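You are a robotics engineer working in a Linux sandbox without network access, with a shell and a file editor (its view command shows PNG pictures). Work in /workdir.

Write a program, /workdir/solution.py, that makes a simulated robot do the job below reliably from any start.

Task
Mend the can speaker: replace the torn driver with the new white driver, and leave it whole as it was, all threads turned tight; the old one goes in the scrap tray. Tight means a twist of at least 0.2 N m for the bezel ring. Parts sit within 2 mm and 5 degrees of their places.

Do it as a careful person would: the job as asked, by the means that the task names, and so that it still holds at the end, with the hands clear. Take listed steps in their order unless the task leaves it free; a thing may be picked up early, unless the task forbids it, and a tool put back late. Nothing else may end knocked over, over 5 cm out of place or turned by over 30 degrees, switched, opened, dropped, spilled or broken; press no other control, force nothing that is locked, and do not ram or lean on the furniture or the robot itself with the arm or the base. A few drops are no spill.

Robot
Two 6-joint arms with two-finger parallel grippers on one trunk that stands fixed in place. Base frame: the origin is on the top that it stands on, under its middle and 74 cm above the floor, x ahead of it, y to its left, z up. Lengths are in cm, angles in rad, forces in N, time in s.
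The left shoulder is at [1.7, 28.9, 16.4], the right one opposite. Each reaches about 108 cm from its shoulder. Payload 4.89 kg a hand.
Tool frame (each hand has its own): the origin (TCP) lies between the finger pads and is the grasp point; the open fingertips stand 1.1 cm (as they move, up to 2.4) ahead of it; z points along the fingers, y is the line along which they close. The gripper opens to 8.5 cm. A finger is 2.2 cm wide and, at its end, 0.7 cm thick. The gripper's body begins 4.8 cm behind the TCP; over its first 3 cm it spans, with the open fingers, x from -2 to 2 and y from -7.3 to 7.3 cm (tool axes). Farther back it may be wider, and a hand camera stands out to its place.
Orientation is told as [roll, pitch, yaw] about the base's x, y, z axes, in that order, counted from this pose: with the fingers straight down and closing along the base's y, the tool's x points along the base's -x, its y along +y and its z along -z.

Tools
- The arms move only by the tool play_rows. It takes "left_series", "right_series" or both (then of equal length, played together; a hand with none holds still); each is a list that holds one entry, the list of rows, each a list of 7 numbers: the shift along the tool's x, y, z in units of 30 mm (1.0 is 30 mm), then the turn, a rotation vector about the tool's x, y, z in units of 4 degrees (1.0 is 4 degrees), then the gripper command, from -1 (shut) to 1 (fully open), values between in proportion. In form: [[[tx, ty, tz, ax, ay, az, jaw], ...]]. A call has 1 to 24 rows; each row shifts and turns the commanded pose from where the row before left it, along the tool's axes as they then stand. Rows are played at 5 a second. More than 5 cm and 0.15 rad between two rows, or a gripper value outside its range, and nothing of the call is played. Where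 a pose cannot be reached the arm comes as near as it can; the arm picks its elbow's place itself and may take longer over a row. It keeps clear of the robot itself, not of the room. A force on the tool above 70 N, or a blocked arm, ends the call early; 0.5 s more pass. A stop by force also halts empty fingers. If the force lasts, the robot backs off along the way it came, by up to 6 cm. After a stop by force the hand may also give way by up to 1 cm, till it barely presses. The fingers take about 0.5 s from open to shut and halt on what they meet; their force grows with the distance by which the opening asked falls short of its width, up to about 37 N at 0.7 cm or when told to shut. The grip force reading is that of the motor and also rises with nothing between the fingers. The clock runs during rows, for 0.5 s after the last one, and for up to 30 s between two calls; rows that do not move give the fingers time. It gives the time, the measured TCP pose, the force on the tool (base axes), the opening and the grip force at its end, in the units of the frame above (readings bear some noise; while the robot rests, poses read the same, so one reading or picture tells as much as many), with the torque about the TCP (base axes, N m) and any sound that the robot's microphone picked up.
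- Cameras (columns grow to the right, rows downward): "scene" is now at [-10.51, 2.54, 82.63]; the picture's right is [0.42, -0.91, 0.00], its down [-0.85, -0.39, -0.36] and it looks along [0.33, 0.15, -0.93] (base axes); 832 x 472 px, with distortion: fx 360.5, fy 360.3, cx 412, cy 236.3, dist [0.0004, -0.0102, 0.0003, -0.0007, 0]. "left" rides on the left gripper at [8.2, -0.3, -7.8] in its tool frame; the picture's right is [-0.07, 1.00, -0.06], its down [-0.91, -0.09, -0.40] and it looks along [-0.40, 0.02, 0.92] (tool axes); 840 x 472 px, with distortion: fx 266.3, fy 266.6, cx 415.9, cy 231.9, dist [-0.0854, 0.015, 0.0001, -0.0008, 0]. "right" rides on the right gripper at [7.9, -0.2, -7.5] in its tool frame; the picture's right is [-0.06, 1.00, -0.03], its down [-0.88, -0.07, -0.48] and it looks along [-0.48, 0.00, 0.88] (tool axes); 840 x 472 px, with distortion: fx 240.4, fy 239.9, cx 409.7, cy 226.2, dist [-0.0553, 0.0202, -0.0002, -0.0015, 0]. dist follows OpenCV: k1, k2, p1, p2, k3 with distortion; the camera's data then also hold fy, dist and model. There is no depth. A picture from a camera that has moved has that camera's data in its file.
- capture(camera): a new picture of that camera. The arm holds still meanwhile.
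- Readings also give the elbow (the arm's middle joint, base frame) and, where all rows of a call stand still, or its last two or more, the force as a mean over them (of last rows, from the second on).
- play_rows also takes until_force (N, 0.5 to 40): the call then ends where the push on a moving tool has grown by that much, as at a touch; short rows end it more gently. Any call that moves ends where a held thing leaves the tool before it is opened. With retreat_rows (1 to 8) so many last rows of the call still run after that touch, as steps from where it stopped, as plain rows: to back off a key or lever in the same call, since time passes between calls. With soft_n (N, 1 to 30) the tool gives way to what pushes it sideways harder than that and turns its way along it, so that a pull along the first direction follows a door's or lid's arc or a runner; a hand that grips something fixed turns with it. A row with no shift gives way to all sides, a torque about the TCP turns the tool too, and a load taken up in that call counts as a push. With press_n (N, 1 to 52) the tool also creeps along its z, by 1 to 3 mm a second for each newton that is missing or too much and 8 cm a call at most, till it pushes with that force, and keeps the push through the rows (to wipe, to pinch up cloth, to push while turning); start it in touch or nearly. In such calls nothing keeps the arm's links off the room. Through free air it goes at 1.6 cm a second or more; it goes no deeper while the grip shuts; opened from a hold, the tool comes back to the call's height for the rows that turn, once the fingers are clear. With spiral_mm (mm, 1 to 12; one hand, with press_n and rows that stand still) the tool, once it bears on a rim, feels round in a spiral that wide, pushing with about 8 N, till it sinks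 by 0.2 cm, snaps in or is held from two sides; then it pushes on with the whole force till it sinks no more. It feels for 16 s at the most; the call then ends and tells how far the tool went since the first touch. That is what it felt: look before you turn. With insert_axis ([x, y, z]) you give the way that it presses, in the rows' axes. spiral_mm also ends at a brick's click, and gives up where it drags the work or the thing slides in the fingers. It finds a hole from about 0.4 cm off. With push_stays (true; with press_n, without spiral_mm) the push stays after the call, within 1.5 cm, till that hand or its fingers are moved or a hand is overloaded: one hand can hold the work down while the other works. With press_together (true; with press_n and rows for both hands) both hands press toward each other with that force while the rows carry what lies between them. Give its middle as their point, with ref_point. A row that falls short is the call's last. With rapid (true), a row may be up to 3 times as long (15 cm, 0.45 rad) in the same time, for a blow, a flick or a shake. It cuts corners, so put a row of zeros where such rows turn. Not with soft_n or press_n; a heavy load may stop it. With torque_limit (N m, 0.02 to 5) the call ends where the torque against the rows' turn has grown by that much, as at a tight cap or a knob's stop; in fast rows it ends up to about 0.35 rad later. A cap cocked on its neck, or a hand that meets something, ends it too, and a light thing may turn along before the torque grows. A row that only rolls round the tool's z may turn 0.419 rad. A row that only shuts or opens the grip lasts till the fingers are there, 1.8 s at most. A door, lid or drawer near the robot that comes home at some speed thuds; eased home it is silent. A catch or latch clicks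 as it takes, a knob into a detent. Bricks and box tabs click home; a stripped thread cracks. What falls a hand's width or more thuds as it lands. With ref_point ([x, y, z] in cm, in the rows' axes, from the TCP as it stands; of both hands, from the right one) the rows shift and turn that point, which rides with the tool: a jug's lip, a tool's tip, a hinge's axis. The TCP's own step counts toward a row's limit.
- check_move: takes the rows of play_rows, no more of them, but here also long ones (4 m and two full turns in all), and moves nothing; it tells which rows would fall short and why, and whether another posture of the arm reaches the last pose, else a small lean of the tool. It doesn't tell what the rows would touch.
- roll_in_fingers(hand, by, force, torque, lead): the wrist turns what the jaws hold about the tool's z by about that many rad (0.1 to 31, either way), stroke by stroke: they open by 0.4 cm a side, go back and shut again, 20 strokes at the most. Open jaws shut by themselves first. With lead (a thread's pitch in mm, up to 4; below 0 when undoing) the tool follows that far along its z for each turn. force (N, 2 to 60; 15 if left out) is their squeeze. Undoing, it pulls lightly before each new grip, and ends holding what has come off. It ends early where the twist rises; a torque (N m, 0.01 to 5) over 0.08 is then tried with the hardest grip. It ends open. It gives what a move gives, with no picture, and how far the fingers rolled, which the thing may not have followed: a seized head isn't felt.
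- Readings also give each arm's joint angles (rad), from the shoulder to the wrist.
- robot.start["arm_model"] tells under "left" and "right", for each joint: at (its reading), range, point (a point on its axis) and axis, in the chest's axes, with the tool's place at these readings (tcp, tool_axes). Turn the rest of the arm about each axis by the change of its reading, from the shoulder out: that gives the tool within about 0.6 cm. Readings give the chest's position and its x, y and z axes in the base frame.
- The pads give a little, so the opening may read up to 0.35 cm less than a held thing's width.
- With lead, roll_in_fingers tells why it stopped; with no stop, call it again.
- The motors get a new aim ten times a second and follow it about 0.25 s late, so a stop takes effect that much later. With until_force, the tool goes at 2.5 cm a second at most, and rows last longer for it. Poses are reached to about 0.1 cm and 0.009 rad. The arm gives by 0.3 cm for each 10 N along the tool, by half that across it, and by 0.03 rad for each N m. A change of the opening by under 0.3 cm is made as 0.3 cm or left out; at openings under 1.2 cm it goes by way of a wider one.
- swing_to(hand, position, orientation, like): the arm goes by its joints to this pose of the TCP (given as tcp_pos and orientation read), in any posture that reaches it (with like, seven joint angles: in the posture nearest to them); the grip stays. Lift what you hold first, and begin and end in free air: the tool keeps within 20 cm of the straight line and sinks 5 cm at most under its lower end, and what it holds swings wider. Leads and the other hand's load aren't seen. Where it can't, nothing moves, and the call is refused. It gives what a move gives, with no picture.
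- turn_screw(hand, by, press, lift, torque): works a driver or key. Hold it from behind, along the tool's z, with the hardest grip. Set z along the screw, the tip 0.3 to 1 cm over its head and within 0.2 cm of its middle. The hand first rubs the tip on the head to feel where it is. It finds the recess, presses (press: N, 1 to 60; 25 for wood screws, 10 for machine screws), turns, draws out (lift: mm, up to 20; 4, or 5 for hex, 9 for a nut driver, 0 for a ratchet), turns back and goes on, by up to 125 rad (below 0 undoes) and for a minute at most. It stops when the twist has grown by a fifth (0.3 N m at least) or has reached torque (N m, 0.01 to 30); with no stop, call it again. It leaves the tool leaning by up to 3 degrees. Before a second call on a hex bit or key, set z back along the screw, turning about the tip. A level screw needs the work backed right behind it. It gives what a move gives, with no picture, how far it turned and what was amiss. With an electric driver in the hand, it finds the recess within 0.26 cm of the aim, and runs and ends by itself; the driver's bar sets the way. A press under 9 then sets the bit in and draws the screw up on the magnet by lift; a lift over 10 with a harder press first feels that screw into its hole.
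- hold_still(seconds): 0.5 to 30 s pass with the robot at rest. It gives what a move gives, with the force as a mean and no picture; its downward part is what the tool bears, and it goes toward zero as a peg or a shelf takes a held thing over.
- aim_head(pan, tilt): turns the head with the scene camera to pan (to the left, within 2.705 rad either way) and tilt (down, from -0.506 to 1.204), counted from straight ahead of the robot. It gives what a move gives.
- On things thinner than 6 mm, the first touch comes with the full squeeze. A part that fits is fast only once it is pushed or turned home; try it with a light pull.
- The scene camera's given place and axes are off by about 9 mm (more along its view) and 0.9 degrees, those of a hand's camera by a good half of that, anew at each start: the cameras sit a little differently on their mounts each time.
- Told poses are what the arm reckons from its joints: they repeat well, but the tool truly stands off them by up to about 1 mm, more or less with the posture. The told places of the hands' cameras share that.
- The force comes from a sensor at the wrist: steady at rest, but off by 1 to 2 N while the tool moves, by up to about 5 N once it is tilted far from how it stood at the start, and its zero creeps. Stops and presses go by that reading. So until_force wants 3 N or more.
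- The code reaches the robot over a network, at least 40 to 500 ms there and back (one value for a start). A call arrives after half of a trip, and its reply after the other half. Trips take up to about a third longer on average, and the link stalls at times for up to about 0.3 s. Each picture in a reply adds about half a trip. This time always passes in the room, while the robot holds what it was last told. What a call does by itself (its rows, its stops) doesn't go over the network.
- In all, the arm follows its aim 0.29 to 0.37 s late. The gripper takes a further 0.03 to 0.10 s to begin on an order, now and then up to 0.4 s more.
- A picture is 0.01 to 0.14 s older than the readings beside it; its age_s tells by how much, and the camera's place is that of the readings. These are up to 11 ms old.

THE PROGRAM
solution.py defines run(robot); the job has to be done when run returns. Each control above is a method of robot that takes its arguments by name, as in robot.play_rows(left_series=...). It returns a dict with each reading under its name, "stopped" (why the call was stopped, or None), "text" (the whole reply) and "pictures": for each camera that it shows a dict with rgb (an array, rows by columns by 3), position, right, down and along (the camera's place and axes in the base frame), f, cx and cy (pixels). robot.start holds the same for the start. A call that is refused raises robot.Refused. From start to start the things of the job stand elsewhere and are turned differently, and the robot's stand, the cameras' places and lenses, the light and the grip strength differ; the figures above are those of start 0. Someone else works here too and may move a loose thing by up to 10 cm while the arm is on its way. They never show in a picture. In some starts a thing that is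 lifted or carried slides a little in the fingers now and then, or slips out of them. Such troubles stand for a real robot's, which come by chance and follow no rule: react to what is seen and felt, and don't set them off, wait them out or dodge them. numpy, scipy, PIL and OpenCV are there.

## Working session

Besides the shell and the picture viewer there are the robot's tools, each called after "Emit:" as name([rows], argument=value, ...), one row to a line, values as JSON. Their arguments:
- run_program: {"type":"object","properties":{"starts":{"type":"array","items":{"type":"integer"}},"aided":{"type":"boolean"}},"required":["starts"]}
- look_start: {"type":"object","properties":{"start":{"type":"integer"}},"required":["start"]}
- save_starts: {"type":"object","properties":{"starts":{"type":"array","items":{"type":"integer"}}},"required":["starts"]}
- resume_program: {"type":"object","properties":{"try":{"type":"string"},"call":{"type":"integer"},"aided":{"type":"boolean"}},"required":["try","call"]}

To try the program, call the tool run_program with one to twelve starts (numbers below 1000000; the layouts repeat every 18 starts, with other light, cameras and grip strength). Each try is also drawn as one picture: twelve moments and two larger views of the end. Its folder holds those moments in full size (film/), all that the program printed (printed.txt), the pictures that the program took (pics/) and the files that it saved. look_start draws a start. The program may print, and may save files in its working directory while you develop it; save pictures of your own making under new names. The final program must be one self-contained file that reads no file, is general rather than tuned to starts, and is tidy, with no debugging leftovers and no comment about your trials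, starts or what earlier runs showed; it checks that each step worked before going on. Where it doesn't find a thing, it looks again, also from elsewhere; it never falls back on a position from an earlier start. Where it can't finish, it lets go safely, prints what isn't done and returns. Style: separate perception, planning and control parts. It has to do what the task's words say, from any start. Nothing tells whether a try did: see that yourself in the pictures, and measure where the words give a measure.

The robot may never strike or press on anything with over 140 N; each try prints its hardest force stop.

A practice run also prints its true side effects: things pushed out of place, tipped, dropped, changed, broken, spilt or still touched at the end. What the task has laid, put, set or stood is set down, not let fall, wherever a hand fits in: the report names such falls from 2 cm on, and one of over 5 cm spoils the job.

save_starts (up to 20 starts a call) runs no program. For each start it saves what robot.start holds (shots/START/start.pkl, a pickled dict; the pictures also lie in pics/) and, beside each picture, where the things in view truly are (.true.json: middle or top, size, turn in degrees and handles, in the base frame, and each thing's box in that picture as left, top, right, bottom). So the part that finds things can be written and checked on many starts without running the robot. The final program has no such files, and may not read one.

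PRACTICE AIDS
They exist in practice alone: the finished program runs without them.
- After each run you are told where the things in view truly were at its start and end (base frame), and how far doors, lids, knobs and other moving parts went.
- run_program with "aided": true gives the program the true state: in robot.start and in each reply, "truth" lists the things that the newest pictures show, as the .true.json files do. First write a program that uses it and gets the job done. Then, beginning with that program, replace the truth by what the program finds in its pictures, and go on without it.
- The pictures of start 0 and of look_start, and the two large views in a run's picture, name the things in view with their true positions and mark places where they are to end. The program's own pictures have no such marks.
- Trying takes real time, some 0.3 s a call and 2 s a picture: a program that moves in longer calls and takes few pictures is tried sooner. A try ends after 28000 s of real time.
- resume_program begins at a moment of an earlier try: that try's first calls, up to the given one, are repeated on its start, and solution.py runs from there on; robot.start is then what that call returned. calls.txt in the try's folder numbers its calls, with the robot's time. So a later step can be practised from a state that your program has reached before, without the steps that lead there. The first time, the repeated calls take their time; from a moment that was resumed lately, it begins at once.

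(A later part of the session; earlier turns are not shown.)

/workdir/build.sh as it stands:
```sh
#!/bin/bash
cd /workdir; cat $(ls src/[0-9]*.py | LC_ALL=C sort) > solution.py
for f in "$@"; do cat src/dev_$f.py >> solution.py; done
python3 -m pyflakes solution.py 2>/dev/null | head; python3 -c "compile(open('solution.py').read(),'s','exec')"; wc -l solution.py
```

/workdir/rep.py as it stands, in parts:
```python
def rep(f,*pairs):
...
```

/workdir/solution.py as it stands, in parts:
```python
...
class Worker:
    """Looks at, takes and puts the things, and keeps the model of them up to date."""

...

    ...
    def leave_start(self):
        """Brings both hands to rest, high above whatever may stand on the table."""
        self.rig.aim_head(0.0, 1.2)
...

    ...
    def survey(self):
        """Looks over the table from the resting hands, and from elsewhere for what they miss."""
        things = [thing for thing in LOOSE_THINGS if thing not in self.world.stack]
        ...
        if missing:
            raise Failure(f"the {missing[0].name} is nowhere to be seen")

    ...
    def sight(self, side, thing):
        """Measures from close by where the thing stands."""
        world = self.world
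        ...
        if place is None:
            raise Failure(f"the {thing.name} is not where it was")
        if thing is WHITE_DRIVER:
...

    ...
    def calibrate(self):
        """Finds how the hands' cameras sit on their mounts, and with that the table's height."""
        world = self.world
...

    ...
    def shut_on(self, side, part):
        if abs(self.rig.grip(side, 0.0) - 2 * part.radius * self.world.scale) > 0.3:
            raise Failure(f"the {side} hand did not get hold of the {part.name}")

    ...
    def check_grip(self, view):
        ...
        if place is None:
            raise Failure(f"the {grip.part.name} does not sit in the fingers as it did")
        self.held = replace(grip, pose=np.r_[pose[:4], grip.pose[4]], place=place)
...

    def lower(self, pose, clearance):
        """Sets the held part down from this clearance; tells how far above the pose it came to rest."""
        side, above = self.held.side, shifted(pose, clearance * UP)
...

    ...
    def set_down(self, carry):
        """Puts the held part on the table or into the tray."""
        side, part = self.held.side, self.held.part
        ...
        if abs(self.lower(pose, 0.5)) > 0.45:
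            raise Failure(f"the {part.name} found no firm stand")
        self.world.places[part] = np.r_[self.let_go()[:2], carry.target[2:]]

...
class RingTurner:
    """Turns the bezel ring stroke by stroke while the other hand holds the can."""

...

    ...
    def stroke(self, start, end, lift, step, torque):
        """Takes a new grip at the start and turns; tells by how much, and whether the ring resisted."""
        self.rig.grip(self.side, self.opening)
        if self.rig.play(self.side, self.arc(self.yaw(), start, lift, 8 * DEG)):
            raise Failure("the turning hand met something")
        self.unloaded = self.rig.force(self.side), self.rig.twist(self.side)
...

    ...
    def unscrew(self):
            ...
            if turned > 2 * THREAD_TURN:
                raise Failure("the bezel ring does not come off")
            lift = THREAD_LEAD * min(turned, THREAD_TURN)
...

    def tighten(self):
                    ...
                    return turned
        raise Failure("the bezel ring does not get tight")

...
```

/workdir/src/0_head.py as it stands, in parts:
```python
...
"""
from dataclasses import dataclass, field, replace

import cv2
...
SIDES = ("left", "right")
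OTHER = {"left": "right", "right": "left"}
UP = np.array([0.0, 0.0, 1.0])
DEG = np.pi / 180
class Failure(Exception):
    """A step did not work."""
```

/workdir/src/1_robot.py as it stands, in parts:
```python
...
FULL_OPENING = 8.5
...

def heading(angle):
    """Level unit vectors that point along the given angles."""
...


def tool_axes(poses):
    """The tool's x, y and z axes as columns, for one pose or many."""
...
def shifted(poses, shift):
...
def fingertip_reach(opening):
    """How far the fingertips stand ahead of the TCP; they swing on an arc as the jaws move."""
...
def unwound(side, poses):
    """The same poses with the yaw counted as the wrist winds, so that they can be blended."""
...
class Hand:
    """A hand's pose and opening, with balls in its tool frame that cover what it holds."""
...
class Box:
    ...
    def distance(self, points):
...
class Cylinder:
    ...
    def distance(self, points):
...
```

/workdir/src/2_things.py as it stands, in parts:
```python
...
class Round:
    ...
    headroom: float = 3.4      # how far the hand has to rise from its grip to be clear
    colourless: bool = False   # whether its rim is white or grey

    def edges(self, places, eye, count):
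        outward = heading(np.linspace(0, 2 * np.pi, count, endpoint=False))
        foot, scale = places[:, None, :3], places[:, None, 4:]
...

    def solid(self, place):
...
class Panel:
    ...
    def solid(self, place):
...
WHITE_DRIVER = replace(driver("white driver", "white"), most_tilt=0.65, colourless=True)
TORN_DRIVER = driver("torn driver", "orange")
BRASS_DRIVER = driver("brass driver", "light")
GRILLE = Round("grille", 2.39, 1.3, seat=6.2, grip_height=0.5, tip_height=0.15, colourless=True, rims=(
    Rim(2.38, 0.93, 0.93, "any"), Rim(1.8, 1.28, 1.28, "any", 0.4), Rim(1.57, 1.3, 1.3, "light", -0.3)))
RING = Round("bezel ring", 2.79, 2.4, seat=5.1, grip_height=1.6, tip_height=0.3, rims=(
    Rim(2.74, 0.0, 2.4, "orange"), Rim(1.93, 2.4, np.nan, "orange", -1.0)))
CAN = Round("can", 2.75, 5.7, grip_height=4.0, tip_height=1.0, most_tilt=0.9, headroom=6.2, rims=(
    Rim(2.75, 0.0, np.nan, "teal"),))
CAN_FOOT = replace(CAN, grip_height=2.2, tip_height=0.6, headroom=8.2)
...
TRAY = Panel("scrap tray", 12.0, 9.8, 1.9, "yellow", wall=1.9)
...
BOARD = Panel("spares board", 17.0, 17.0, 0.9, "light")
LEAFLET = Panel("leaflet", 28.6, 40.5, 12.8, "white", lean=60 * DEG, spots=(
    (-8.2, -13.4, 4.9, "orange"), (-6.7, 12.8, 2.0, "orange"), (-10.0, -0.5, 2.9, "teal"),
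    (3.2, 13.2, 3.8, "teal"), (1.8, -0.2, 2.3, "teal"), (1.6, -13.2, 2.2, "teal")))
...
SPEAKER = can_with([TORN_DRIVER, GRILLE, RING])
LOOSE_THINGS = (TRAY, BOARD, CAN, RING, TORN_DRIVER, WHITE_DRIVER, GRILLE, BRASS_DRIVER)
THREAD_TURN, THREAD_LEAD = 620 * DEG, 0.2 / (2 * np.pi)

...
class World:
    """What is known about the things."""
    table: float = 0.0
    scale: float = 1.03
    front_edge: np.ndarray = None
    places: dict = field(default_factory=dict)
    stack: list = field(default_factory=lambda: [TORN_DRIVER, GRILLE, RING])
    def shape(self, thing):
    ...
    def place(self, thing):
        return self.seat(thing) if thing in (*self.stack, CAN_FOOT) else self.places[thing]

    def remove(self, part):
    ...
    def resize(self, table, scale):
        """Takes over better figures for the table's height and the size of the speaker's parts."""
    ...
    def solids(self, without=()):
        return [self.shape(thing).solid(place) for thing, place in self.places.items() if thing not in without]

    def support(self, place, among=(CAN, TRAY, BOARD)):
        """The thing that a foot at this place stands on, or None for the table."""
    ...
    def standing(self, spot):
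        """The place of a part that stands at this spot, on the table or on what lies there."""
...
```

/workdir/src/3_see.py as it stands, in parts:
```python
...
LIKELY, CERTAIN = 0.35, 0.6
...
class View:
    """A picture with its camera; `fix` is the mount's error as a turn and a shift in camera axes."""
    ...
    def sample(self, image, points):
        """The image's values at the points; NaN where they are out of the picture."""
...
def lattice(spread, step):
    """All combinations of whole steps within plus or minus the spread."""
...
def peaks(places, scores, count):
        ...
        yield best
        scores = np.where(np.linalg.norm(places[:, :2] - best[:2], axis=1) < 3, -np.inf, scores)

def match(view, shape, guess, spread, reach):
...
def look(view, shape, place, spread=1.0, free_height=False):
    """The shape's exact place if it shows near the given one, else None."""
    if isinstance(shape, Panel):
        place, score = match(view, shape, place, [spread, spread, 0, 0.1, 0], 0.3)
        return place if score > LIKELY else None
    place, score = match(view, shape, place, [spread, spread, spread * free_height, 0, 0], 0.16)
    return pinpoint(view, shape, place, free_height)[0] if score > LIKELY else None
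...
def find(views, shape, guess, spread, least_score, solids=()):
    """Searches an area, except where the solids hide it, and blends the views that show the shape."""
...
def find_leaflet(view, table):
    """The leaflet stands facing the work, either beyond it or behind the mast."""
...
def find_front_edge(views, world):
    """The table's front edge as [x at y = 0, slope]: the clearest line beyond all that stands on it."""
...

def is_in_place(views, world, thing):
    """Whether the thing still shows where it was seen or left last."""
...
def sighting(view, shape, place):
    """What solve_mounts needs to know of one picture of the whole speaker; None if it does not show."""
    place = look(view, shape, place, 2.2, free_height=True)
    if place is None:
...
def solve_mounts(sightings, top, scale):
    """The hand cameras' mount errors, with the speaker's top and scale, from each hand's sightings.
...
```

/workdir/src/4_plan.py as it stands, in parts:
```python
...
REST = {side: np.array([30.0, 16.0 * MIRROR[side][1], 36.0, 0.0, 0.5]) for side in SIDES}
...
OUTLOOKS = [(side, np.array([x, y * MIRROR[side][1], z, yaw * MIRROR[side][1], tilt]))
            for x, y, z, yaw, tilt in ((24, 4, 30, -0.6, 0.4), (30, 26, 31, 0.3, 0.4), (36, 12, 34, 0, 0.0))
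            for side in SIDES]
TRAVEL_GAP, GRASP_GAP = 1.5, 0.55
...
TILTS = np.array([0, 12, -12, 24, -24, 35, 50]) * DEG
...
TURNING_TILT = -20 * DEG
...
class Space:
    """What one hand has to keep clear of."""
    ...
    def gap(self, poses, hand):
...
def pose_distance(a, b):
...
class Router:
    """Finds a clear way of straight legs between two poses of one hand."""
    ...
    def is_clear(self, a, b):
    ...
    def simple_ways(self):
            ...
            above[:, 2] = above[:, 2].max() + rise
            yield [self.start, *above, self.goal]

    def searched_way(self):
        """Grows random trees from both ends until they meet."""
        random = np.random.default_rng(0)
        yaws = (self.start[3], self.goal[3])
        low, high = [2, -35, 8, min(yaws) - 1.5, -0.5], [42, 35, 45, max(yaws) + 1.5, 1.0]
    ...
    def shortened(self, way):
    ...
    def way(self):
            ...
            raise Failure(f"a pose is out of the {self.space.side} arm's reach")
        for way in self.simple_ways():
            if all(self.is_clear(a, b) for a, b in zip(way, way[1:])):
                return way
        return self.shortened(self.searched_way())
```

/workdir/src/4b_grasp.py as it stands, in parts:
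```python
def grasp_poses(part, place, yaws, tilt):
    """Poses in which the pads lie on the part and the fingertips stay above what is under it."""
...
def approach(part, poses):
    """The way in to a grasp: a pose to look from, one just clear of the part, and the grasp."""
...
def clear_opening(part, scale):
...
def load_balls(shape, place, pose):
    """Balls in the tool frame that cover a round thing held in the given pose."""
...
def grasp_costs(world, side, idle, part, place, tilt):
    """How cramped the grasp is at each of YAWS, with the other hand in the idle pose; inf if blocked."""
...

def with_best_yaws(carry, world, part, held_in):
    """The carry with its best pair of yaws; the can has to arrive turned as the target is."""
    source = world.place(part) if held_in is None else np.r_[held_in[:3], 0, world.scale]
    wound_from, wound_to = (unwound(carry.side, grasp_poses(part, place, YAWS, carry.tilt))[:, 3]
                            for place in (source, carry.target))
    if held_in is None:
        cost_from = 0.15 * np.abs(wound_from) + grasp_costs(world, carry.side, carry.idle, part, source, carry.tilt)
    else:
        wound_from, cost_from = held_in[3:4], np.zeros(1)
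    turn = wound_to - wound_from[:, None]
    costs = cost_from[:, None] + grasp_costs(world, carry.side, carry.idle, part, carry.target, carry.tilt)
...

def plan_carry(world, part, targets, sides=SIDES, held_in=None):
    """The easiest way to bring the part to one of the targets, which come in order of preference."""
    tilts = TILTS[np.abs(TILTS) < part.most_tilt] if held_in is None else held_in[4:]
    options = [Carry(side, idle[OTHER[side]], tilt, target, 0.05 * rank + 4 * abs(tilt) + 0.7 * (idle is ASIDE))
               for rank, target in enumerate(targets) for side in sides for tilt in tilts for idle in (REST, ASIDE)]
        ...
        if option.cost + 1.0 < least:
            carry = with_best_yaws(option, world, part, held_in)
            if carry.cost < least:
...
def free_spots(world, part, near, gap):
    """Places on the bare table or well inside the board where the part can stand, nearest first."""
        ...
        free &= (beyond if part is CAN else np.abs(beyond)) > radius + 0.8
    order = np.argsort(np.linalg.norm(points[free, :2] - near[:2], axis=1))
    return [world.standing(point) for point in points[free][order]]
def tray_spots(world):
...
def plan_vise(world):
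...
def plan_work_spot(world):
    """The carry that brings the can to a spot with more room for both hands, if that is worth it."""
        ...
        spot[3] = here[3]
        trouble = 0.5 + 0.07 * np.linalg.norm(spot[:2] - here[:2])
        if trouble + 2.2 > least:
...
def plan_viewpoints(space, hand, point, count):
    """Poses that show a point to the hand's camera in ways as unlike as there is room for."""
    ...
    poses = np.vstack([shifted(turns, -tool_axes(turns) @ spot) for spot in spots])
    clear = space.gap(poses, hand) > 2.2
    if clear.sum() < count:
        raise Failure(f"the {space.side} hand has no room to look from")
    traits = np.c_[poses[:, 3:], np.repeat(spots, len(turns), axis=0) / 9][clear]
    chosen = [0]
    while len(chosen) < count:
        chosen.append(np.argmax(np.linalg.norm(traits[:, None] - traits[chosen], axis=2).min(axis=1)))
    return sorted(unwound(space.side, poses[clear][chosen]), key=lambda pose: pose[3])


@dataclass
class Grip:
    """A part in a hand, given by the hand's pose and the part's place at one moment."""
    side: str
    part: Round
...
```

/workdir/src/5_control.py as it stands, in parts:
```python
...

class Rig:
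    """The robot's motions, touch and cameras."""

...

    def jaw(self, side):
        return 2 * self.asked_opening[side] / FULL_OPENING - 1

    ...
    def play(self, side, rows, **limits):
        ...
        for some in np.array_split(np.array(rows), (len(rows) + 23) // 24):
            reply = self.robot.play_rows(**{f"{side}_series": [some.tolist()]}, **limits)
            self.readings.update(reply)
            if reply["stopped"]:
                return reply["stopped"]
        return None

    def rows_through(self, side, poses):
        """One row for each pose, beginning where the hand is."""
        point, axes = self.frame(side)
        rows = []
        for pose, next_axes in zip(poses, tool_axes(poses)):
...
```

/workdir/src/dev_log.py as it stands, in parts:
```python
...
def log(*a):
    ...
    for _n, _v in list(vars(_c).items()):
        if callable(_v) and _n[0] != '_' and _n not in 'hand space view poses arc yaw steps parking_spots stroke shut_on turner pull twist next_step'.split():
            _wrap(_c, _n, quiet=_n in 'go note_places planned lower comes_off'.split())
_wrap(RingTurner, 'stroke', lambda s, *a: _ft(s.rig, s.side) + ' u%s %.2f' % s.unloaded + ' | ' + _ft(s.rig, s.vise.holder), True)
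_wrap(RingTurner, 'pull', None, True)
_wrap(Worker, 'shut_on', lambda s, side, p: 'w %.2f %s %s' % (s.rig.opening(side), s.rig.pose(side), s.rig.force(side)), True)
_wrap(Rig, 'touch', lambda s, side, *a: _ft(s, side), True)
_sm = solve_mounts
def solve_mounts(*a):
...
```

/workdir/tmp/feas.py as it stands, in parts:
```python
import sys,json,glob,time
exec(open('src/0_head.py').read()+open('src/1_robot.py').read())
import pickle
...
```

```bash
cd /workdir && python3 - <<'E'
from rep import rep
rep('src/2_things.py',
'''    colourless: bool = False   # whether its rim is white or grey
''','''    colourless: bool = False   # whether its rim is white or grey
    bore: float = 3.85         # opening at which both fingertips land on its top
    proud: float = 0.0         # how far above its seat it rests when it is only laid on
''',
'tip_height=0.15, colourless=True, rims=(','tip_height=0.15, colourless=True, bore=0.0, rims=(',
'grip_height=1.6, tip_height=0.3, rims=(','grip_height=1.6, tip_height=0.3, proud=0.36, rims=(',
'''    """What is known about the things."""
''','''    """What is known about the things.

    `stack` lists the parts on the can; one that also has a place of its own is not properly seated.
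    """
''',
'''        return self.seat(thing) if thing in (*self.stack, CAN_FOOT) else self.places[thing]
''','''        return self.places[thing] if thing in self.places else self.seat(thing)
''',
'''        return [self.shape(thing).solid(place) for thing, place in self.places.items() if thing not in without]
''','''        return [self.shape(thing).solid(place) for thing, place in self.places.items()
                if thing not in (*without, *self.stack)]
''')
rep('src/3_see.py',
'''    if isinstance(shape, Panel):
        place, score = match(view, shape, place, [spread, spread, 0, 0.1, 0], 0.3)
        return place if score > LIKELY else None
''','',
'''    """The shape's exact place if it shows near the given one, else None."""''','''    """A round shape's exact place if it shows near the given one, else None."""''',
'place = look(view, shape, place, 2.2, free_height=True)','place = look(view, shape, place, 2.9, free_height=True)',
'''def is_in_place(''','''def find_in_tray(views, world):
    """Where something dark lies in the tray, whichever way up; None if the tray is empty."""
    tray = TRAY.solid(world.places[TRAY])
    points = tray.centre + lattice([*tray.half[:2] - 1.3, 0], 0.25) @ tray.axes.T
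    shades = [np.nan_to_num(view.sample(view.rgb, points[None]))[0, :, 1] for view in views]
    dark = np.all([shade < 0.5 * np.percentile(shade, 70) for shade in shades], axis=0)
    return world.standing(points[dark].mean(axis=0)) if dark.mean() > 0.04 else None


def is_in_place(''')
rep('src/4_plan.py',
'''            yield [self.start, *above, self.goal]

''','''            yield [self.start, *above, self.goal]

    def simple_way(self):
        return next((way for way in self.simple_ways() if all(map(self.is_clear, way, way[1:]))), None)

''',
'''        for way in self.simple_ways():
            if all(self.is_clear(a, b) for a, b in zip(way, way[1:])):
                return way
        return self.shortened(self.searched_way())
''','''        return self.simple_way() or self.shortened(self.searched_way())
''')
rep('src/4b_grasp.py',
'''def plan_carry(world, part, targets, sides=SIDES, held_in=None):
    """The easiest way to bring the part to one of the targets, which come in order of preference."""
    tilts = TILTS[np.abs(TILTS) < part.most_tilt] if held_in is None else held_in[4:]
''','''def plan_carry(world, part, targets, held=None, tilts=TILTS):
    """The easiest way to bring the part to one of the targets, which come in order of preference."""
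    sides, tilts = ([held.side], held.pose[4:]) if held else (SIDES, tilts[np.abs(tilts) < part.most_tilt])
''',
'carry = with_best_yaws(option, world, part, held_in)','carry = with_best_yaws(option, world, part, held)',
'def with_best_yaws(carry, world, part, held_in):','def with_best_yaws(carry, world, part, held):',
'source = world.place(part) if held_in is None else np.r_[held_in[:3], 0, world.scale]','source = held.place if held else world.place(part)',
'''    if held_in is None:
        cost_from = 0.15 * np.abs(wound_from) + grasp_costs(world, carry.side, carry.idle, part, source, carry.tilt)
    else:
        wound_from, cost_from = held_in[3:4], np.zeros(1)
''','''    if held:
        wound_from, cost_from = held.pose[3:4], np.zeros(1)
    else:
        cost_from = 0.15 * np.abs(wound_from) + grasp_costs(world, carry.side, carry.idle, part, source, carry.tilt)
''',
'''    clear = space.gap(poses, hand) > 2.2
    if clear.sum() < count:
        raise Failure(f"the {space.side} hand has no room to look from")
    traits = np.c_[poses[:, 3:], np.repeat(spots, len(turns), axis=0) / 9][clear]
    chosen = [0]
    while len(chosen) < count:
        chosen.append(np.argmax(np.linalg.norm(traits[:, None] - traits[chosen], axis=2).min(axis=1)))
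    return sorted(unwound(space.side, poses[clear][chosen]), key=lambda pose: pose[3])
''','''    traits = np.c_[poses[:, 3:], np.repeat(spots, len(turns), axis=0) / 9]
    novelty = np.where(space.gap(poses, hand) > 2.2, np.inf, 0.0)
    chosen = []
    while len(chosen) < count and novelty.any():
        best = np.argmax(novelty)
        novelty[best] = 0.0
        if Router(space, hand, poses[best]).simple_way():
            chosen.append(unwound(space.side, poses[[best]])[0])
            novelty = np.minimum(novelty, np.linalg.norm(traits - traits[best], axis=1))
    return sorted(chosen, key=lambda pose: pose[3])
''')
rep('src/5_control.py',
'''            reply = self.robot.play_rows(**{f"{side}_series": [some.tolist()]}, **limits)
''','''            try:
                reply = self.robot.play_rows(**{f"{side}_series": [some.tolist()]}, **limits)
            except self.robot.Refused as refusal:
                raise Failure(f"a move was refused ({refusal})") from refusal
''',
'''    def rows_through(self, side, poses):
        """One row for each pose, beginning where the hand is."""
        point, axes = self.frame(side)
''','''    def rows_through(self, side, poses, start=None):
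        """One row for each pose, counted from the start pose or else from where the hand is."""
        point, axes = self.frame(side) if start is None else (start[:3], tool_axes(start))
''',
'''    def jaw(self, side):
''','''    def is_squeezing(self, side):
        return self.opening(side) > self.asked_opening[side] + 1.5

    def jaw(self, side):
''')
E
cat > src/6_skills.py <<'E'
class Worker:
    """Looks at, takes and puts the things, and keeps the model of them up to date."""

    def __init__(self, robot):
        self.rig, self.world = Rig(robot), World()
        self.mounts = {}
        self.last_seen = {}
        self.held = None

    # ----- getting about -----

    def hand(self, side):
        hand = Hand(self.rig.pose(side), self.rig.opening(side))
        if self.held and self.held.side == side:
            hand.load = load_balls(self.world.shape(self.held.part), self.held.place, self.held.pose)
        return hand

    def space(self, side):
        return Space(side, self.world.table, self.world.solids(), self.hand(OTHER[side]))

    def go(self, side, goal, space=None):
        if pose_distance(self.rig.pose(side), goal) > 1.0:
            way = Router(space or self.space(side), self.hand(side), goal).way()
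            self.rig.move(side, way[1:], 2.0 if self.held else 4.0)

    def leave_start(self):
        """Brings both hands to rest, high above whatever may stand on the table."""
        self.rig.aim_head(0.0, 1.2)
        for side in SIDES:
            self.rig.rise(side, max(38 - self.rig.pose(side)[2], 0), 3.0)
        for side in sorted(SIDES, key=lambda side: -self.space(side).gap(REST[side], self.hand(side))[0]):
            self.go(side, REST[side], replace(self.space(side), table=30.0))

    def rest(self, first):
        for side in (first, OTHER[first]):
            self.go(side, REST[side])
            self.rig.grip(side, FULL_OPENING)

    def back_off(self, side):
        """Opens the fingers from what they squeeze and lifts them straight up, as far as there is room."""
        if self.rig.is_squeezing(side):
            self.rig.grip(side, min(self.rig.opening(side) + 1.3, FULL_OPENING))
        hand = self.hand(side)
        poses = shifted(hand.pose, np.outer(np.arange(0, 9, 0.5), UP))
        gaps = replace(self.space(side), solids=self.world.solids(without=LOOSE_THINGS)).gap(poses, hand)
        clear = np.logical_and.accumulate((gaps > min(gaps[0] - 0.1, 1)) & (poses[:, 2] < self.world.table + 12))
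        if clear.any():
            self.rig.move(side, poses[clear][-1:], 1.5)

    def withdraw(self):
        """Brings both hands to rest from wherever they are, the one that works from above first."""
        def lateness(side):
            pose = self.rig.pose(side)
            return pose[2] > 30, pose[4]

        for side in sorted(SIDES, key=lateness):
            self.back_off(side)
            self.go(side, REST[side])
            self.rig.grip(side, FULL_OPENING)

    # ----- looking and feeling -----

    def view(self, camera):
        return View(self.rig.picture(camera), self.mounts.get(camera, np.zeros(6)))

    def note_places(self, views, things):
        """Finds those of the things that are not where they were; tells which needed ones stay missing."""
        world = self.world
        gone = [thing for thing in things if not is_in_place(views, world, thing)]
        self.last_seen.update({thing: world.places.pop(thing) for thing in gone if thing in world.places})
        for thing in gone:
            place = find_on_table(views, world, thing, self.last_seen.get(thing))
            if place is None and thing is TORN_DRIVER and TRAY in world.places:
                place = find_in_tray(views, world)
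            if place is not None:
                if thing is CAN and thing in self.last_seen:
                    place[3] = self.last_seen[CAN][3]
                world.places[thing] = place
        return [thing for thing in gone if thing not in (*world.places, BOARD, BRASS_DRIVER)]

    def survey(self):
        """Looks over the table from the resting hands, and from elsewhere for what they miss."""
        world, views = self.world, [self.view(side) for side in SIDES]
        missing = self.note_places(views, [thing for thing in LOOSE_THINGS if thing not in world.stack])
        for side, pose in OUTLOOKS:
            if missing and self.space(side).gap(pose, self.hand(side))[0] > TRAVEL_GAP:
                self.go(side, pose)
                missing = self.note_places([self.view(side)], missing)
                self.go(side, REST[side])
        if missing and missing[-1] in PARTS and self.note_on_can(views, missing[-1]):
            missing = self.note_places(views, missing[:-1])
        if missing:
            self.last_seen.pop(missing[0], None)
            raise Failure(f"the {missing[0].name} is nowhere to be seen")

    def note_on_can(self, views, part):
        """Tells whether a part that slipped has come to lie on the can."""
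        world = self.world
        seat = shifted({**self.last_seen, **world.places}.get(CAN, np.zeros(5)), part.seat * world.scale * UP)
        place = find(views, part, seat, np.zeros(5), CERTAIN)
        if place is not None:
            world.stack.append(part)
            world.places[part] = np.r_[place[:4], world.scale]
        return place is not None

    def survey_room(self):
        world, scene = self.world, self.view("scene")
        leaflet = find_leaflet(scene, world.table)
        if leaflet is not None:
            world.places[LEAFLET] = leaflet
        self.survey()
        world.front_edge = find_front_edge([scene, *map(self.view, SIDES)], world)

    def sight(self, view, thing):
        """Measures from close by where the thing stands."""
        world = self.world
        thing = thing if thing in world.places else CAN
        place = look(view, world.shape(thing), world.places[thing], free_height=thing in world.stack)
        if place is None:
            raise Failure(f"the {thing.name} is not where it was")
        world.places[thing] = place

    def calibrate(self):
        """Finds how the hands' cameras sit on their mounts, and with that the table's height."""
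        world = self.world
        top = world.places[CAN][:3] + SPEAKER.height * world.scale * UP
        sightings = {side: [] for side in SIDES}
        for side in SIDES:
            for pose in plan_viewpoints(self.space(side), self.hand(side), top, 6):
                self.go(side, pose)
                seen = sighting(View(self.rig.picture(side)), SPEAKER, world.places[CAN])
                sightings[side] += [seen] if seen else []
            self.rest(side)
        self.mounts, top, scale = solve_mounts(sightings, top, world.scale)
        world.resize(top[2] - SPEAKER.height * scale, scale)
        world.places[CAN][:2] = top[:2]

    def hover_over(self, side, part, yaw, tilt):
        """Looks at the part from close by and stops just above it; tells the pose that grasps it."""
        def way_in():
            return approach(part, grasp_poses(part, self.world.place(part), yaw, tilt))

        self.rig.grip(side, clear_opening(part, self.world.scale))
        self.go(side, way_in()[0])
        self.sight(self.view(side), part)
        _, near, grasp = way_in()
        self.rig.move(side, [near], 1.5)
        return grasp

    def feel_top(self):
        """How far above its seat the topmost part on the can stands, as the fingertips feel it."""
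        world, rig, part = self.world, self.rig, self.world.stack[-1]
        carry = plan_carry(world, part, [world.seat(part)], tilts=np.zeros(1))
        if carry is None:
            raise Failure("there is no room above the can")
        side, opening = carry.side, part.bore * world.scale
        self.go(OTHER[side], carry.idle)
        pose = self.hover_over(side, part, carry.yaw_from, 0.0)
        pose[2] = world.seat(part)[2] + part.height * world.scale + fingertip_reach(opening)
        rig.move(side, [shifted(pose, 2.5 * UP)], 1.0)
        rig.grip(side, opening)
        height = rig.touch(side, 3.2) - pose[2]
        rig.rise(side, 2.5)
        self.rest(side)
        return height

    # ----- taking and putting -----

    def reach_for(self, side, part, yaw, tilt):
        grasp = self.hover_over(side, part, yaw, tilt)
        self.rig.move(side, [grasp], 0.45, until_force=6.0)
        self.rig.settle(side, grasp)
        self.shut_on(side, part)

    def shut_on(self, side, part):
        if abs(self.rig.grip(side, 0.0) - 2 * part.radius * self.world.scale) > 0.3:
            raise Failure(f"the {side} hand did not get hold of the {part.name}")

    def note_taken(self, side, part, place):
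        self.held = Grip(side, part, self.rig.pose(side), place)
        self.world.remove(part)

    def note_loss(self):
        """Forgets the held part if it has slipped out of the fingers."""
        if self.held and not self.rig.is_squeezing(self.held.side):
            self.last_seen[self.held.part] = self.held.place_at(self.rig.pose(self.held.side))
            self.held = None

    def take(self, carry, part):
        self.go(OTHER[carry.side], carry.idle)
        self.reach_for(carry.side, part, carry.yaw_from, carry.tilt)
        self.note_taken(carry.side, part, self.world.place(part))
        self.rig.rise(carry.side, 1.2 if part is CAN else part.headroom)

    def check_grip(self, view):
        """Measures how the held part sits in the fingers."""
        grip, pose = self.held, self.rig.pose(self.held.side)
        expected = grip.place_at(pose)
        place = look(view, grip.part, expected, 1.3, free_height=True)
        if place is not None and abs(place[2] - expected[2]) < 0.25:
            place = look(view, grip.part, expected, 1.3)
        if place is None:
            raise Failure(f"the {grip.part.name} does not sit in the fingers as it did")
        self.held = replace(grip, pose=np.r_[pose[:4], grip.pose[4]], place=place)

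    def lower(self, pose, clearance):
        """Sets the held part down from this clearance; tells how far above the pose it came to rest."""
        side, above = self.held.side, shifted(pose, clearance * UP)
        self.rig.move(side, [above], 0.45, until_force=6.0)
        self.rig.settle(side, above)
        height = self.rig.touch(side, clearance + 1.4) - pose[2]
        if not self.rig.is_squeezing(side):
            raise Failure(f"the {self.held.part.name} slipped out of the fingers")
        return height

    def let_go(self):
        """Opens the fingers and lifts them clear."""
        side, part = self.held.side, self.held.part
        self.held = None
        self.rig.rise(side, 0.1)
        self.rig.grip(side, clear_opening(part, self.world.scale))
        self.rig.rise(side, part.headroom, 1.5)

    def set_down(self, carry):
        """Puts the held part on the table or into the tray."""
        side, part = self.held.side, self.held.part
        _, near, pose = approach(part, self.held.pose_for(carry.target, carry.yaw_to))
        self.go(OTHER[side], carry.idle)
        self.go(side, shifted(pose, 1.2 * UP) if part is CAN else near)
        if abs(self.lower(pose, 1.2)) > 1.1:
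            raise Failure(f"the {part.name} found no firm stand")
        place = self.held.place_at(self.rig.pose(side))
        self.world.places[part] = np.r_[place[:2], carry.target[2], place[3:]]
        self.let_go()

    def seat(self, carry):
        """Puts the held part on the can, trying a little off to the sides if it does not drop in."""
        side, part, world = self.held.side, self.held.part, self.world
        limit = 0.7 if part is WHITE_DRIVER else part.proud + SEATED
        for ahead, aside in SEAT_SEARCH:
            self.go(side, approach(part, self.held.pose_for(world.seat(part), carry.yaw_to))[0])
            view = self.view(side)
            self.check_grip(view)
            self.sight(view, CAN)
            target = shifted(world.seat(part), [ahead, aside] @ heading(carry.yaw_to + np.array([0, np.pi / 2])))
            _, near, pose = approach(part, self.held.pose_for(target, carry.yaw_to))
            self.rig.move(side, [near], 1.5)
            if self.lower(pose, 1.0 if part is GRILLE else 2.6) < limit:
                world.stack.append(part)
                self.let_go()
                return
            self.rig.move(side, [near], 1.0)
        raise Failure(f"the {part.name} does not go into its seat")


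class RingTurner:
    """Turns the bezel ring stroke by stroke while the other hand holds the can."""

    def __init__(self, worker, vise):
        self.worker, self.rig, self.world, self.vise = worker, worker.rig, worker.world, vise
        self.side = OTHER[vise.holder]
        self.opening = clear_opening(RING, self.world.scale)
        self.idle_force, self.idle_twist = np.zeros(3), 0.0

    def poses(self, yaws, lift):
        return shifted(grasp_poses(RING, self.world.seat(RING), yaws, TURNING_TILT), np.multiply.outer(lift, UP))

    def arc(self, start, end, lift, step, feed=0.0):
        yaws = np.linspace(start, end, 2 + int(abs(end - start) / step))[1:]
        return self.rig.rows_through(self.side, self.poses(yaws, lift + feed * (yaws - start)))

    def yaw(self):
        return self.vise.yaw + (self.rig.pose(self.side)[3] - self.vise.yaw + np.pi) % (2 * np.pi) - np.pi

    def pull(self):
        return self.idle_force[2] - self.rig.force(self.side)[2]

    def twist(self):
        return self.idle_twist - self.rig.twist(self.side)

    def close_in(self):
        vise, middle = self.vise, (self.vise.low + self.vise.high) / 2
        self.worker.reach_for(vise.holder, CAN_FOOT, vise.yaw, vise.tilt)
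        point, axes = self.rig.frame(vise.holder)
        self.world.places[CAN][:2] += axes[:2, 1] * ((point - self.world.places[CAN][:3])[:2] @ axes[:2, 1])
        _, near, grasp = approach(RING, self.poses(middle, 0.0))
        self.rig.grip(self.side, self.opening)
        self.worker.go(self.side, near)
        self.rig.move(self.side, [grasp], 0.45, until_force=6.0)

    def swing_open(self, yaw, lift):
        self.rig.grip(self.side, self.opening)
        if self.rig.play(self.side, self.arc(self.yaw(), yaw, lift, 8 * DEG)):
            raise Failure("the turning hand met something")

    def regrip(self, yaw, lift):
        self.swing_open(yaw, lift)
        self.idle_force, self.idle_twist = self.rig.force(self.side), self.rig.twist(self.side)
        self.worker.shut_on(self.side, RING)

    def stroke(self, start, end, lift, step, torque):
        """Takes a new grip at the start and turns; tells by how much, and whether the ring resisted."""
        self.regrip(start, lift)
        stopped = self.rig.play(self.side, self.arc(start, end, lift, step, THREAD_LEAD), torque_limit=torque)
        return abs(self.yaw() - start), bool(stopped)

    def comes_off(self):
        for lifted in (0.25, 0.5):
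            self.rig.rise(self.side, 0.25)
            if self.pull() > 3.0:
                self.rig.rise(self.side, -lifted)
                return False
        return True

    def unscrew(self):
        """Ends with the ring in the turning hand and the other hand at rest."""
        turned = 0.0
        while turned < THREAD_TURN or not self.comes_off():
            if turned > 2 * THREAD_TURN:
                raise Failure("the bezel ring does not come off")
            lift = THREAD_LEAD * min(turned, THREAD_TURN)
            turned += max(self.stroke(self.vise.low, self.vise.high, lift, 6 * DEG, 1.5)[0], 0.5)
        self.worker.note_taken(self.side, RING, shifted(self.world.seat(RING), (RING.proud + 0.5) * UP))
        self.rig.rise(self.side, RING.headroom - 0.6)
        self.rig.grip(self.vise.holder, clear_opening(CAN, self.world.scale))
        self.worker.go(self.vise.holder, REST[self.vise.holder])

    def firm_up(self, lift):
        """Turns on in small steps; tells whether the ring comes to bear well over the twist asked for."""
        if self.yaw() - self.vise.low < 30 * DEG:
            self.regrip(self.vise.high, lift)
        before, after = self.poses(np.array([0, -2.5 * DEG]), 0.0)
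        twists = np.zeros(4)
        for _ in range(12):
            self.rig.play(self.side, self.rig.rows_through(self.side, np.linspace(before, after, 4)[1:], before))
            twists = np.r_[twists[1:], self.twist()]
            if twists[-2:].min() > 1.7 * TIGHT or twists.min() > 1.3 * TIGHT:
                return True
        return False

    def tighten(self):
        turned = 0.0
        while turned < 2 * THREAD_TURN:
            lift = THREAD_LEAD * max(THREAD_TURN - turned, 0.0)
            angle, resisted = self.stroke(self.vise.high, self.vise.low, lift, 5 * DEG, TIGHT)
            turned += max(angle, 1.0 if resisted else 0.5)
            if resisted and self.firm_up(lift):
                self.swing_open((self.vise.low + self.vise.high) / 2, 0.0)
                return
        raise Failure("the bezel ring does not get tight")


E
cat > src/7_job.py <<'E'
# ======================================================================================
# The job
# ======================================================================================

MOST_FAILURES = 10


class Repair:
    """Picks each step from how the things stand, so that it can go on after any mishap."""

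    def __init__(self, robot):
        self.worker = Worker(robot)
        self.world = self.worker.world
        self.ready = False
        self.work_spot = None      # where the can was found fit to be worked on
        self.home = None           # where the can has to be put back
        self.tight = False

    def is_seated(self, part):
        return part in self.world.stack and part not in self.world.places

    def is_scrapped(self):
        return TORN_DRIVER in self.world.places and self.world.support(self.world.places[TORN_DRIVER]) is TRAY

    def next_step(self):
        stack = self.world.stack
        if not self.ready:
            return self.get_ready
        if not self.tight and (self.work_spot is None or distance(self.work_spot, self.world.place(CAN)) > 1.5):
            return self.make_room
        if stack != MENDED[:len(stack)] or not all(map(self.is_seated, stack[:-1])):
            return self.take_off_ring if self.is_seated(RING) else partial(self.put_aside, stack[-1])
        if not self.is_scrapped():
            return partial(self.put_aside, TORN_DRIVER)
        for part in MENDED:
            if not self.is_seated(part):
                return partial(self.fit, part)
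        if not self.tight:
            return self.tighten_ring
        return None if self.home is None else self.put_can_back

    def undone(self):
        goals = {"the torn driver is not in the tray": self.is_scrapped(),
                 "the white driver is not in the can": self.is_seated(WHITE_DRIVER),
                 "the speaker is not closed tight": self.tight,
                 "the speaker is not back at its place": self.home is None}
        return [complaint for complaint, reached in goals.items() if not reached]

    def planned(self, part, *choices):
        """The carry to the first choice of targets that has one within reach."""
        for targets in choices:
            carry = plan_carry(self.world, part, targets, self.worker.held)
            if carry:
                return carry
        raise Failure(f"there is no room to move the {part.name}")

    def parking_spots(self, part):
        near = self.worker.held.place if part is CAN else self.world.place(CAN)
        return free_spots(self.world, part, near, 2.5)[:25]

    def planned_aside(self, part):
        return self.planned(part, tray_spots(self.world) if part is TORN_DRIVER else [], self.parking_spots(part))

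    def move(self, part, carry):
        if not self.worker.held:
            self.worker.take(carry, part)
        self.worker.set_down(carry)
        self.worker.rest(carry.side)

    def turner(self):
        vise = plan_vise(self.world)
        if vise is None:
            self.work_spot = None
            raise Failure("there is no room for both hands at the can")
        turner = RingTurner(self.worker, vise)
        turner.close_in()
        return turner

    # ----- steps -----

    def get_ready(self):
        self.worker.leave_start()
        self.worker.survey_room()
        self.worker.calibrate()
        self.world.places = {CAN: self.world.places[CAN]}
        self.worker.survey_room()
        self.ready = True

    def make_room(self):
        carry = plan_work_spot(self.world)
        if carry:
            self.worker.take(carry, CAN)
            if self.home is None:
                self.home = self.worker.held.place
            self.move(CAN, carry)
        self.work_spot = self.world.place(CAN).copy()

    def take_off_ring(self):
        self.turner().unscrew()
        self.put_aside(RING)

    def put_aside(self, part):
        self.move(part, self.planned_aside(part))

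    def fit(self, part):
        seat = self.world.seat(part)
        carry = self.planned(part, [seat], self.parking_spots(part))
        if carry.target is not seat:
            self.move(part, carry)
            raise Failure(f"the {part.name} had to be brought nearer first")
        self.worker.take(carry, part)
        self.worker.seat(carry)
        self.worker.rest(carry.side)
        if self.worker.feel_top() > part.proud + SEATED:
            self.world.places[part] = self.world.seat(part)
            raise Failure(f"the {part.name} stands too high")

    def tighten_ring(self):
        self.turner().tighten()
        self.worker.withdraw()
        if self.worker.feel_top() > SEATED:
            self.world.places[GRILLE] = self.world.seat(GRILLE)
            raise Failure("the bezel ring got tight before it was all the way down")
        self.tight = True

    def put_can_back(self):
        nearby = [np.r_[spot[:3], self.home[3:]] for spot in free_spots(self.world, CAN, self.home, 1.0)[:8]]
        self.move(CAN, self.planned(CAN, [self.home], nearby))
        self.home = None

    # ----- mishaps -----

    def recover(self):
        """Frees both hands, brings them to rest and looks at how the things stand now."""
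        worker = self.worker
        worker.note_loss()
        if worker.held:
            self.put_aside(worker.held.part)
        worker.withdraw()
        if self.ready:
            worker.survey()

    def give_up(self):
        worker = self.worker
        with suppress(Failure):
            worker.note_loss()
            if worker.held:
                worker.rig.touch(worker.held.side, worker.rig.pose(worker.held.side)[2] - self.world.table)
                worker.let_go()
        with suppress(Failure):
            worker.withdraw()
        print("Not done:", "; ".join(self.undone()) or "the last look at the work")

    def carry_out(self):
        for failures in range(MOST_FAILURES):
            try:
                if failures:
                    self.recover()
                for step in iter(self.next_step, None):
                    step()
                    self.worker.survey()
                print("The speaker is mended.")
                return
            except Failure as failure:
                print("Trouble:", failure)
        self.give_up()


def run(robot):
    Repair(robot).carry_out()
E
python3 - <<'E'
import sys; sys.path.insert(0,'/workdir')
from rep import rep
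rep('src/0_head.py','from dataclasses import dataclass, field, replace\n','from contextlib import suppress\nfrom dataclasses import dataclass, field, replace\nfrom functools import partial\n')
rep('src/1_robot.py','def heading(angle):','def distance(a, b):\n    """How far apart two places are on the table."""\n    return np.linalg.norm(a[..., :2] - b[..., :2], axis=-1)\n\n\ndef heading(angle):')
rep('src/2_things.py','''LOOSE_THINGS = (TRAY, BOARD, CAN, RING, TORN_DRIVER, WHITE_DRIVER, GRILLE, BRASS_DRIVER)
''','''MENDED = [WHITE_DRIVER, GRILLE, RING]
PARTS = (RING, TORN_DRIVER, WHITE_DRIVER, GRILLE)
LOOSE_THINGS = (TRAY, BOARD, CAN, *PARTS, BRASS_DRIVER)
TIGHT = 0.2
''')
rep('src/3_see.py','np.linalg.norm(places[:, :2] - best[:2], axis=1) < 3','distance(places, best) < 3')
rep('src/4b_grasp.py','np.argsort(np.linalg.norm(points[free, :2] - near[:2], axis=1))','np.argsort(distance(points[free], near))','np.linalg.norm(spot[:2] - here[:2])','distance(spot, here)')
rep('src/5_control.py','''class Rig:
''','''SEATED = 0.18
SEAT_SEARCH = ((0, 0), (0, 0), (0.14, 0), (-0.14, 0), (0, 0.14), (0, -0.14), (0.28, 0), (-0.28, 0))


class Rig:
''')
rep('src/dev_log.py',
"'hand space view poses arc yaw steps parking_spots stroke shut_on turner pull twist next_step'","'hand space view poses arc yaw steps parking_spots stroke shut_on turner pull twist next_step is_seated is_scrapped planned_aside regrip swing_open carry_out hover_over note_taken'",
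"' u%s %.2f' % s.unloaded","' u%s %.2f' % (s.idle_force, s.idle_twist)",
"_wrap(RingTurner, 'pull', None, True)","_wrap(RingTurner, 'pull', None, True)\n_wrap(RingTurner, 'twist', lambda s: 'yaw %.1f ' % (s.yaw() / DEG) + _ft(s.rig, s.side) + ' | ' + _ft(s.rig, s.vise.holder), True)",
"_sm = solve_mounts","""_fot0 = find_on_table
def find_on_table(views, world, thing, near=None):
    r = _fot0(views, world, thing, near); t = _L['truth'].get(_TN.get(thing.name, thing.name))
    if r is not None or thing is not BRASS_DRIVER: log('found', thing.name, 'pic', views[0].lens['n'], r, 'err', (r[:3] - _foot(t)) if t and r is not None else '')
    return r
_sm = solve_mounts""")
E
./build.sh log
```

```text
1667 solution.py
```

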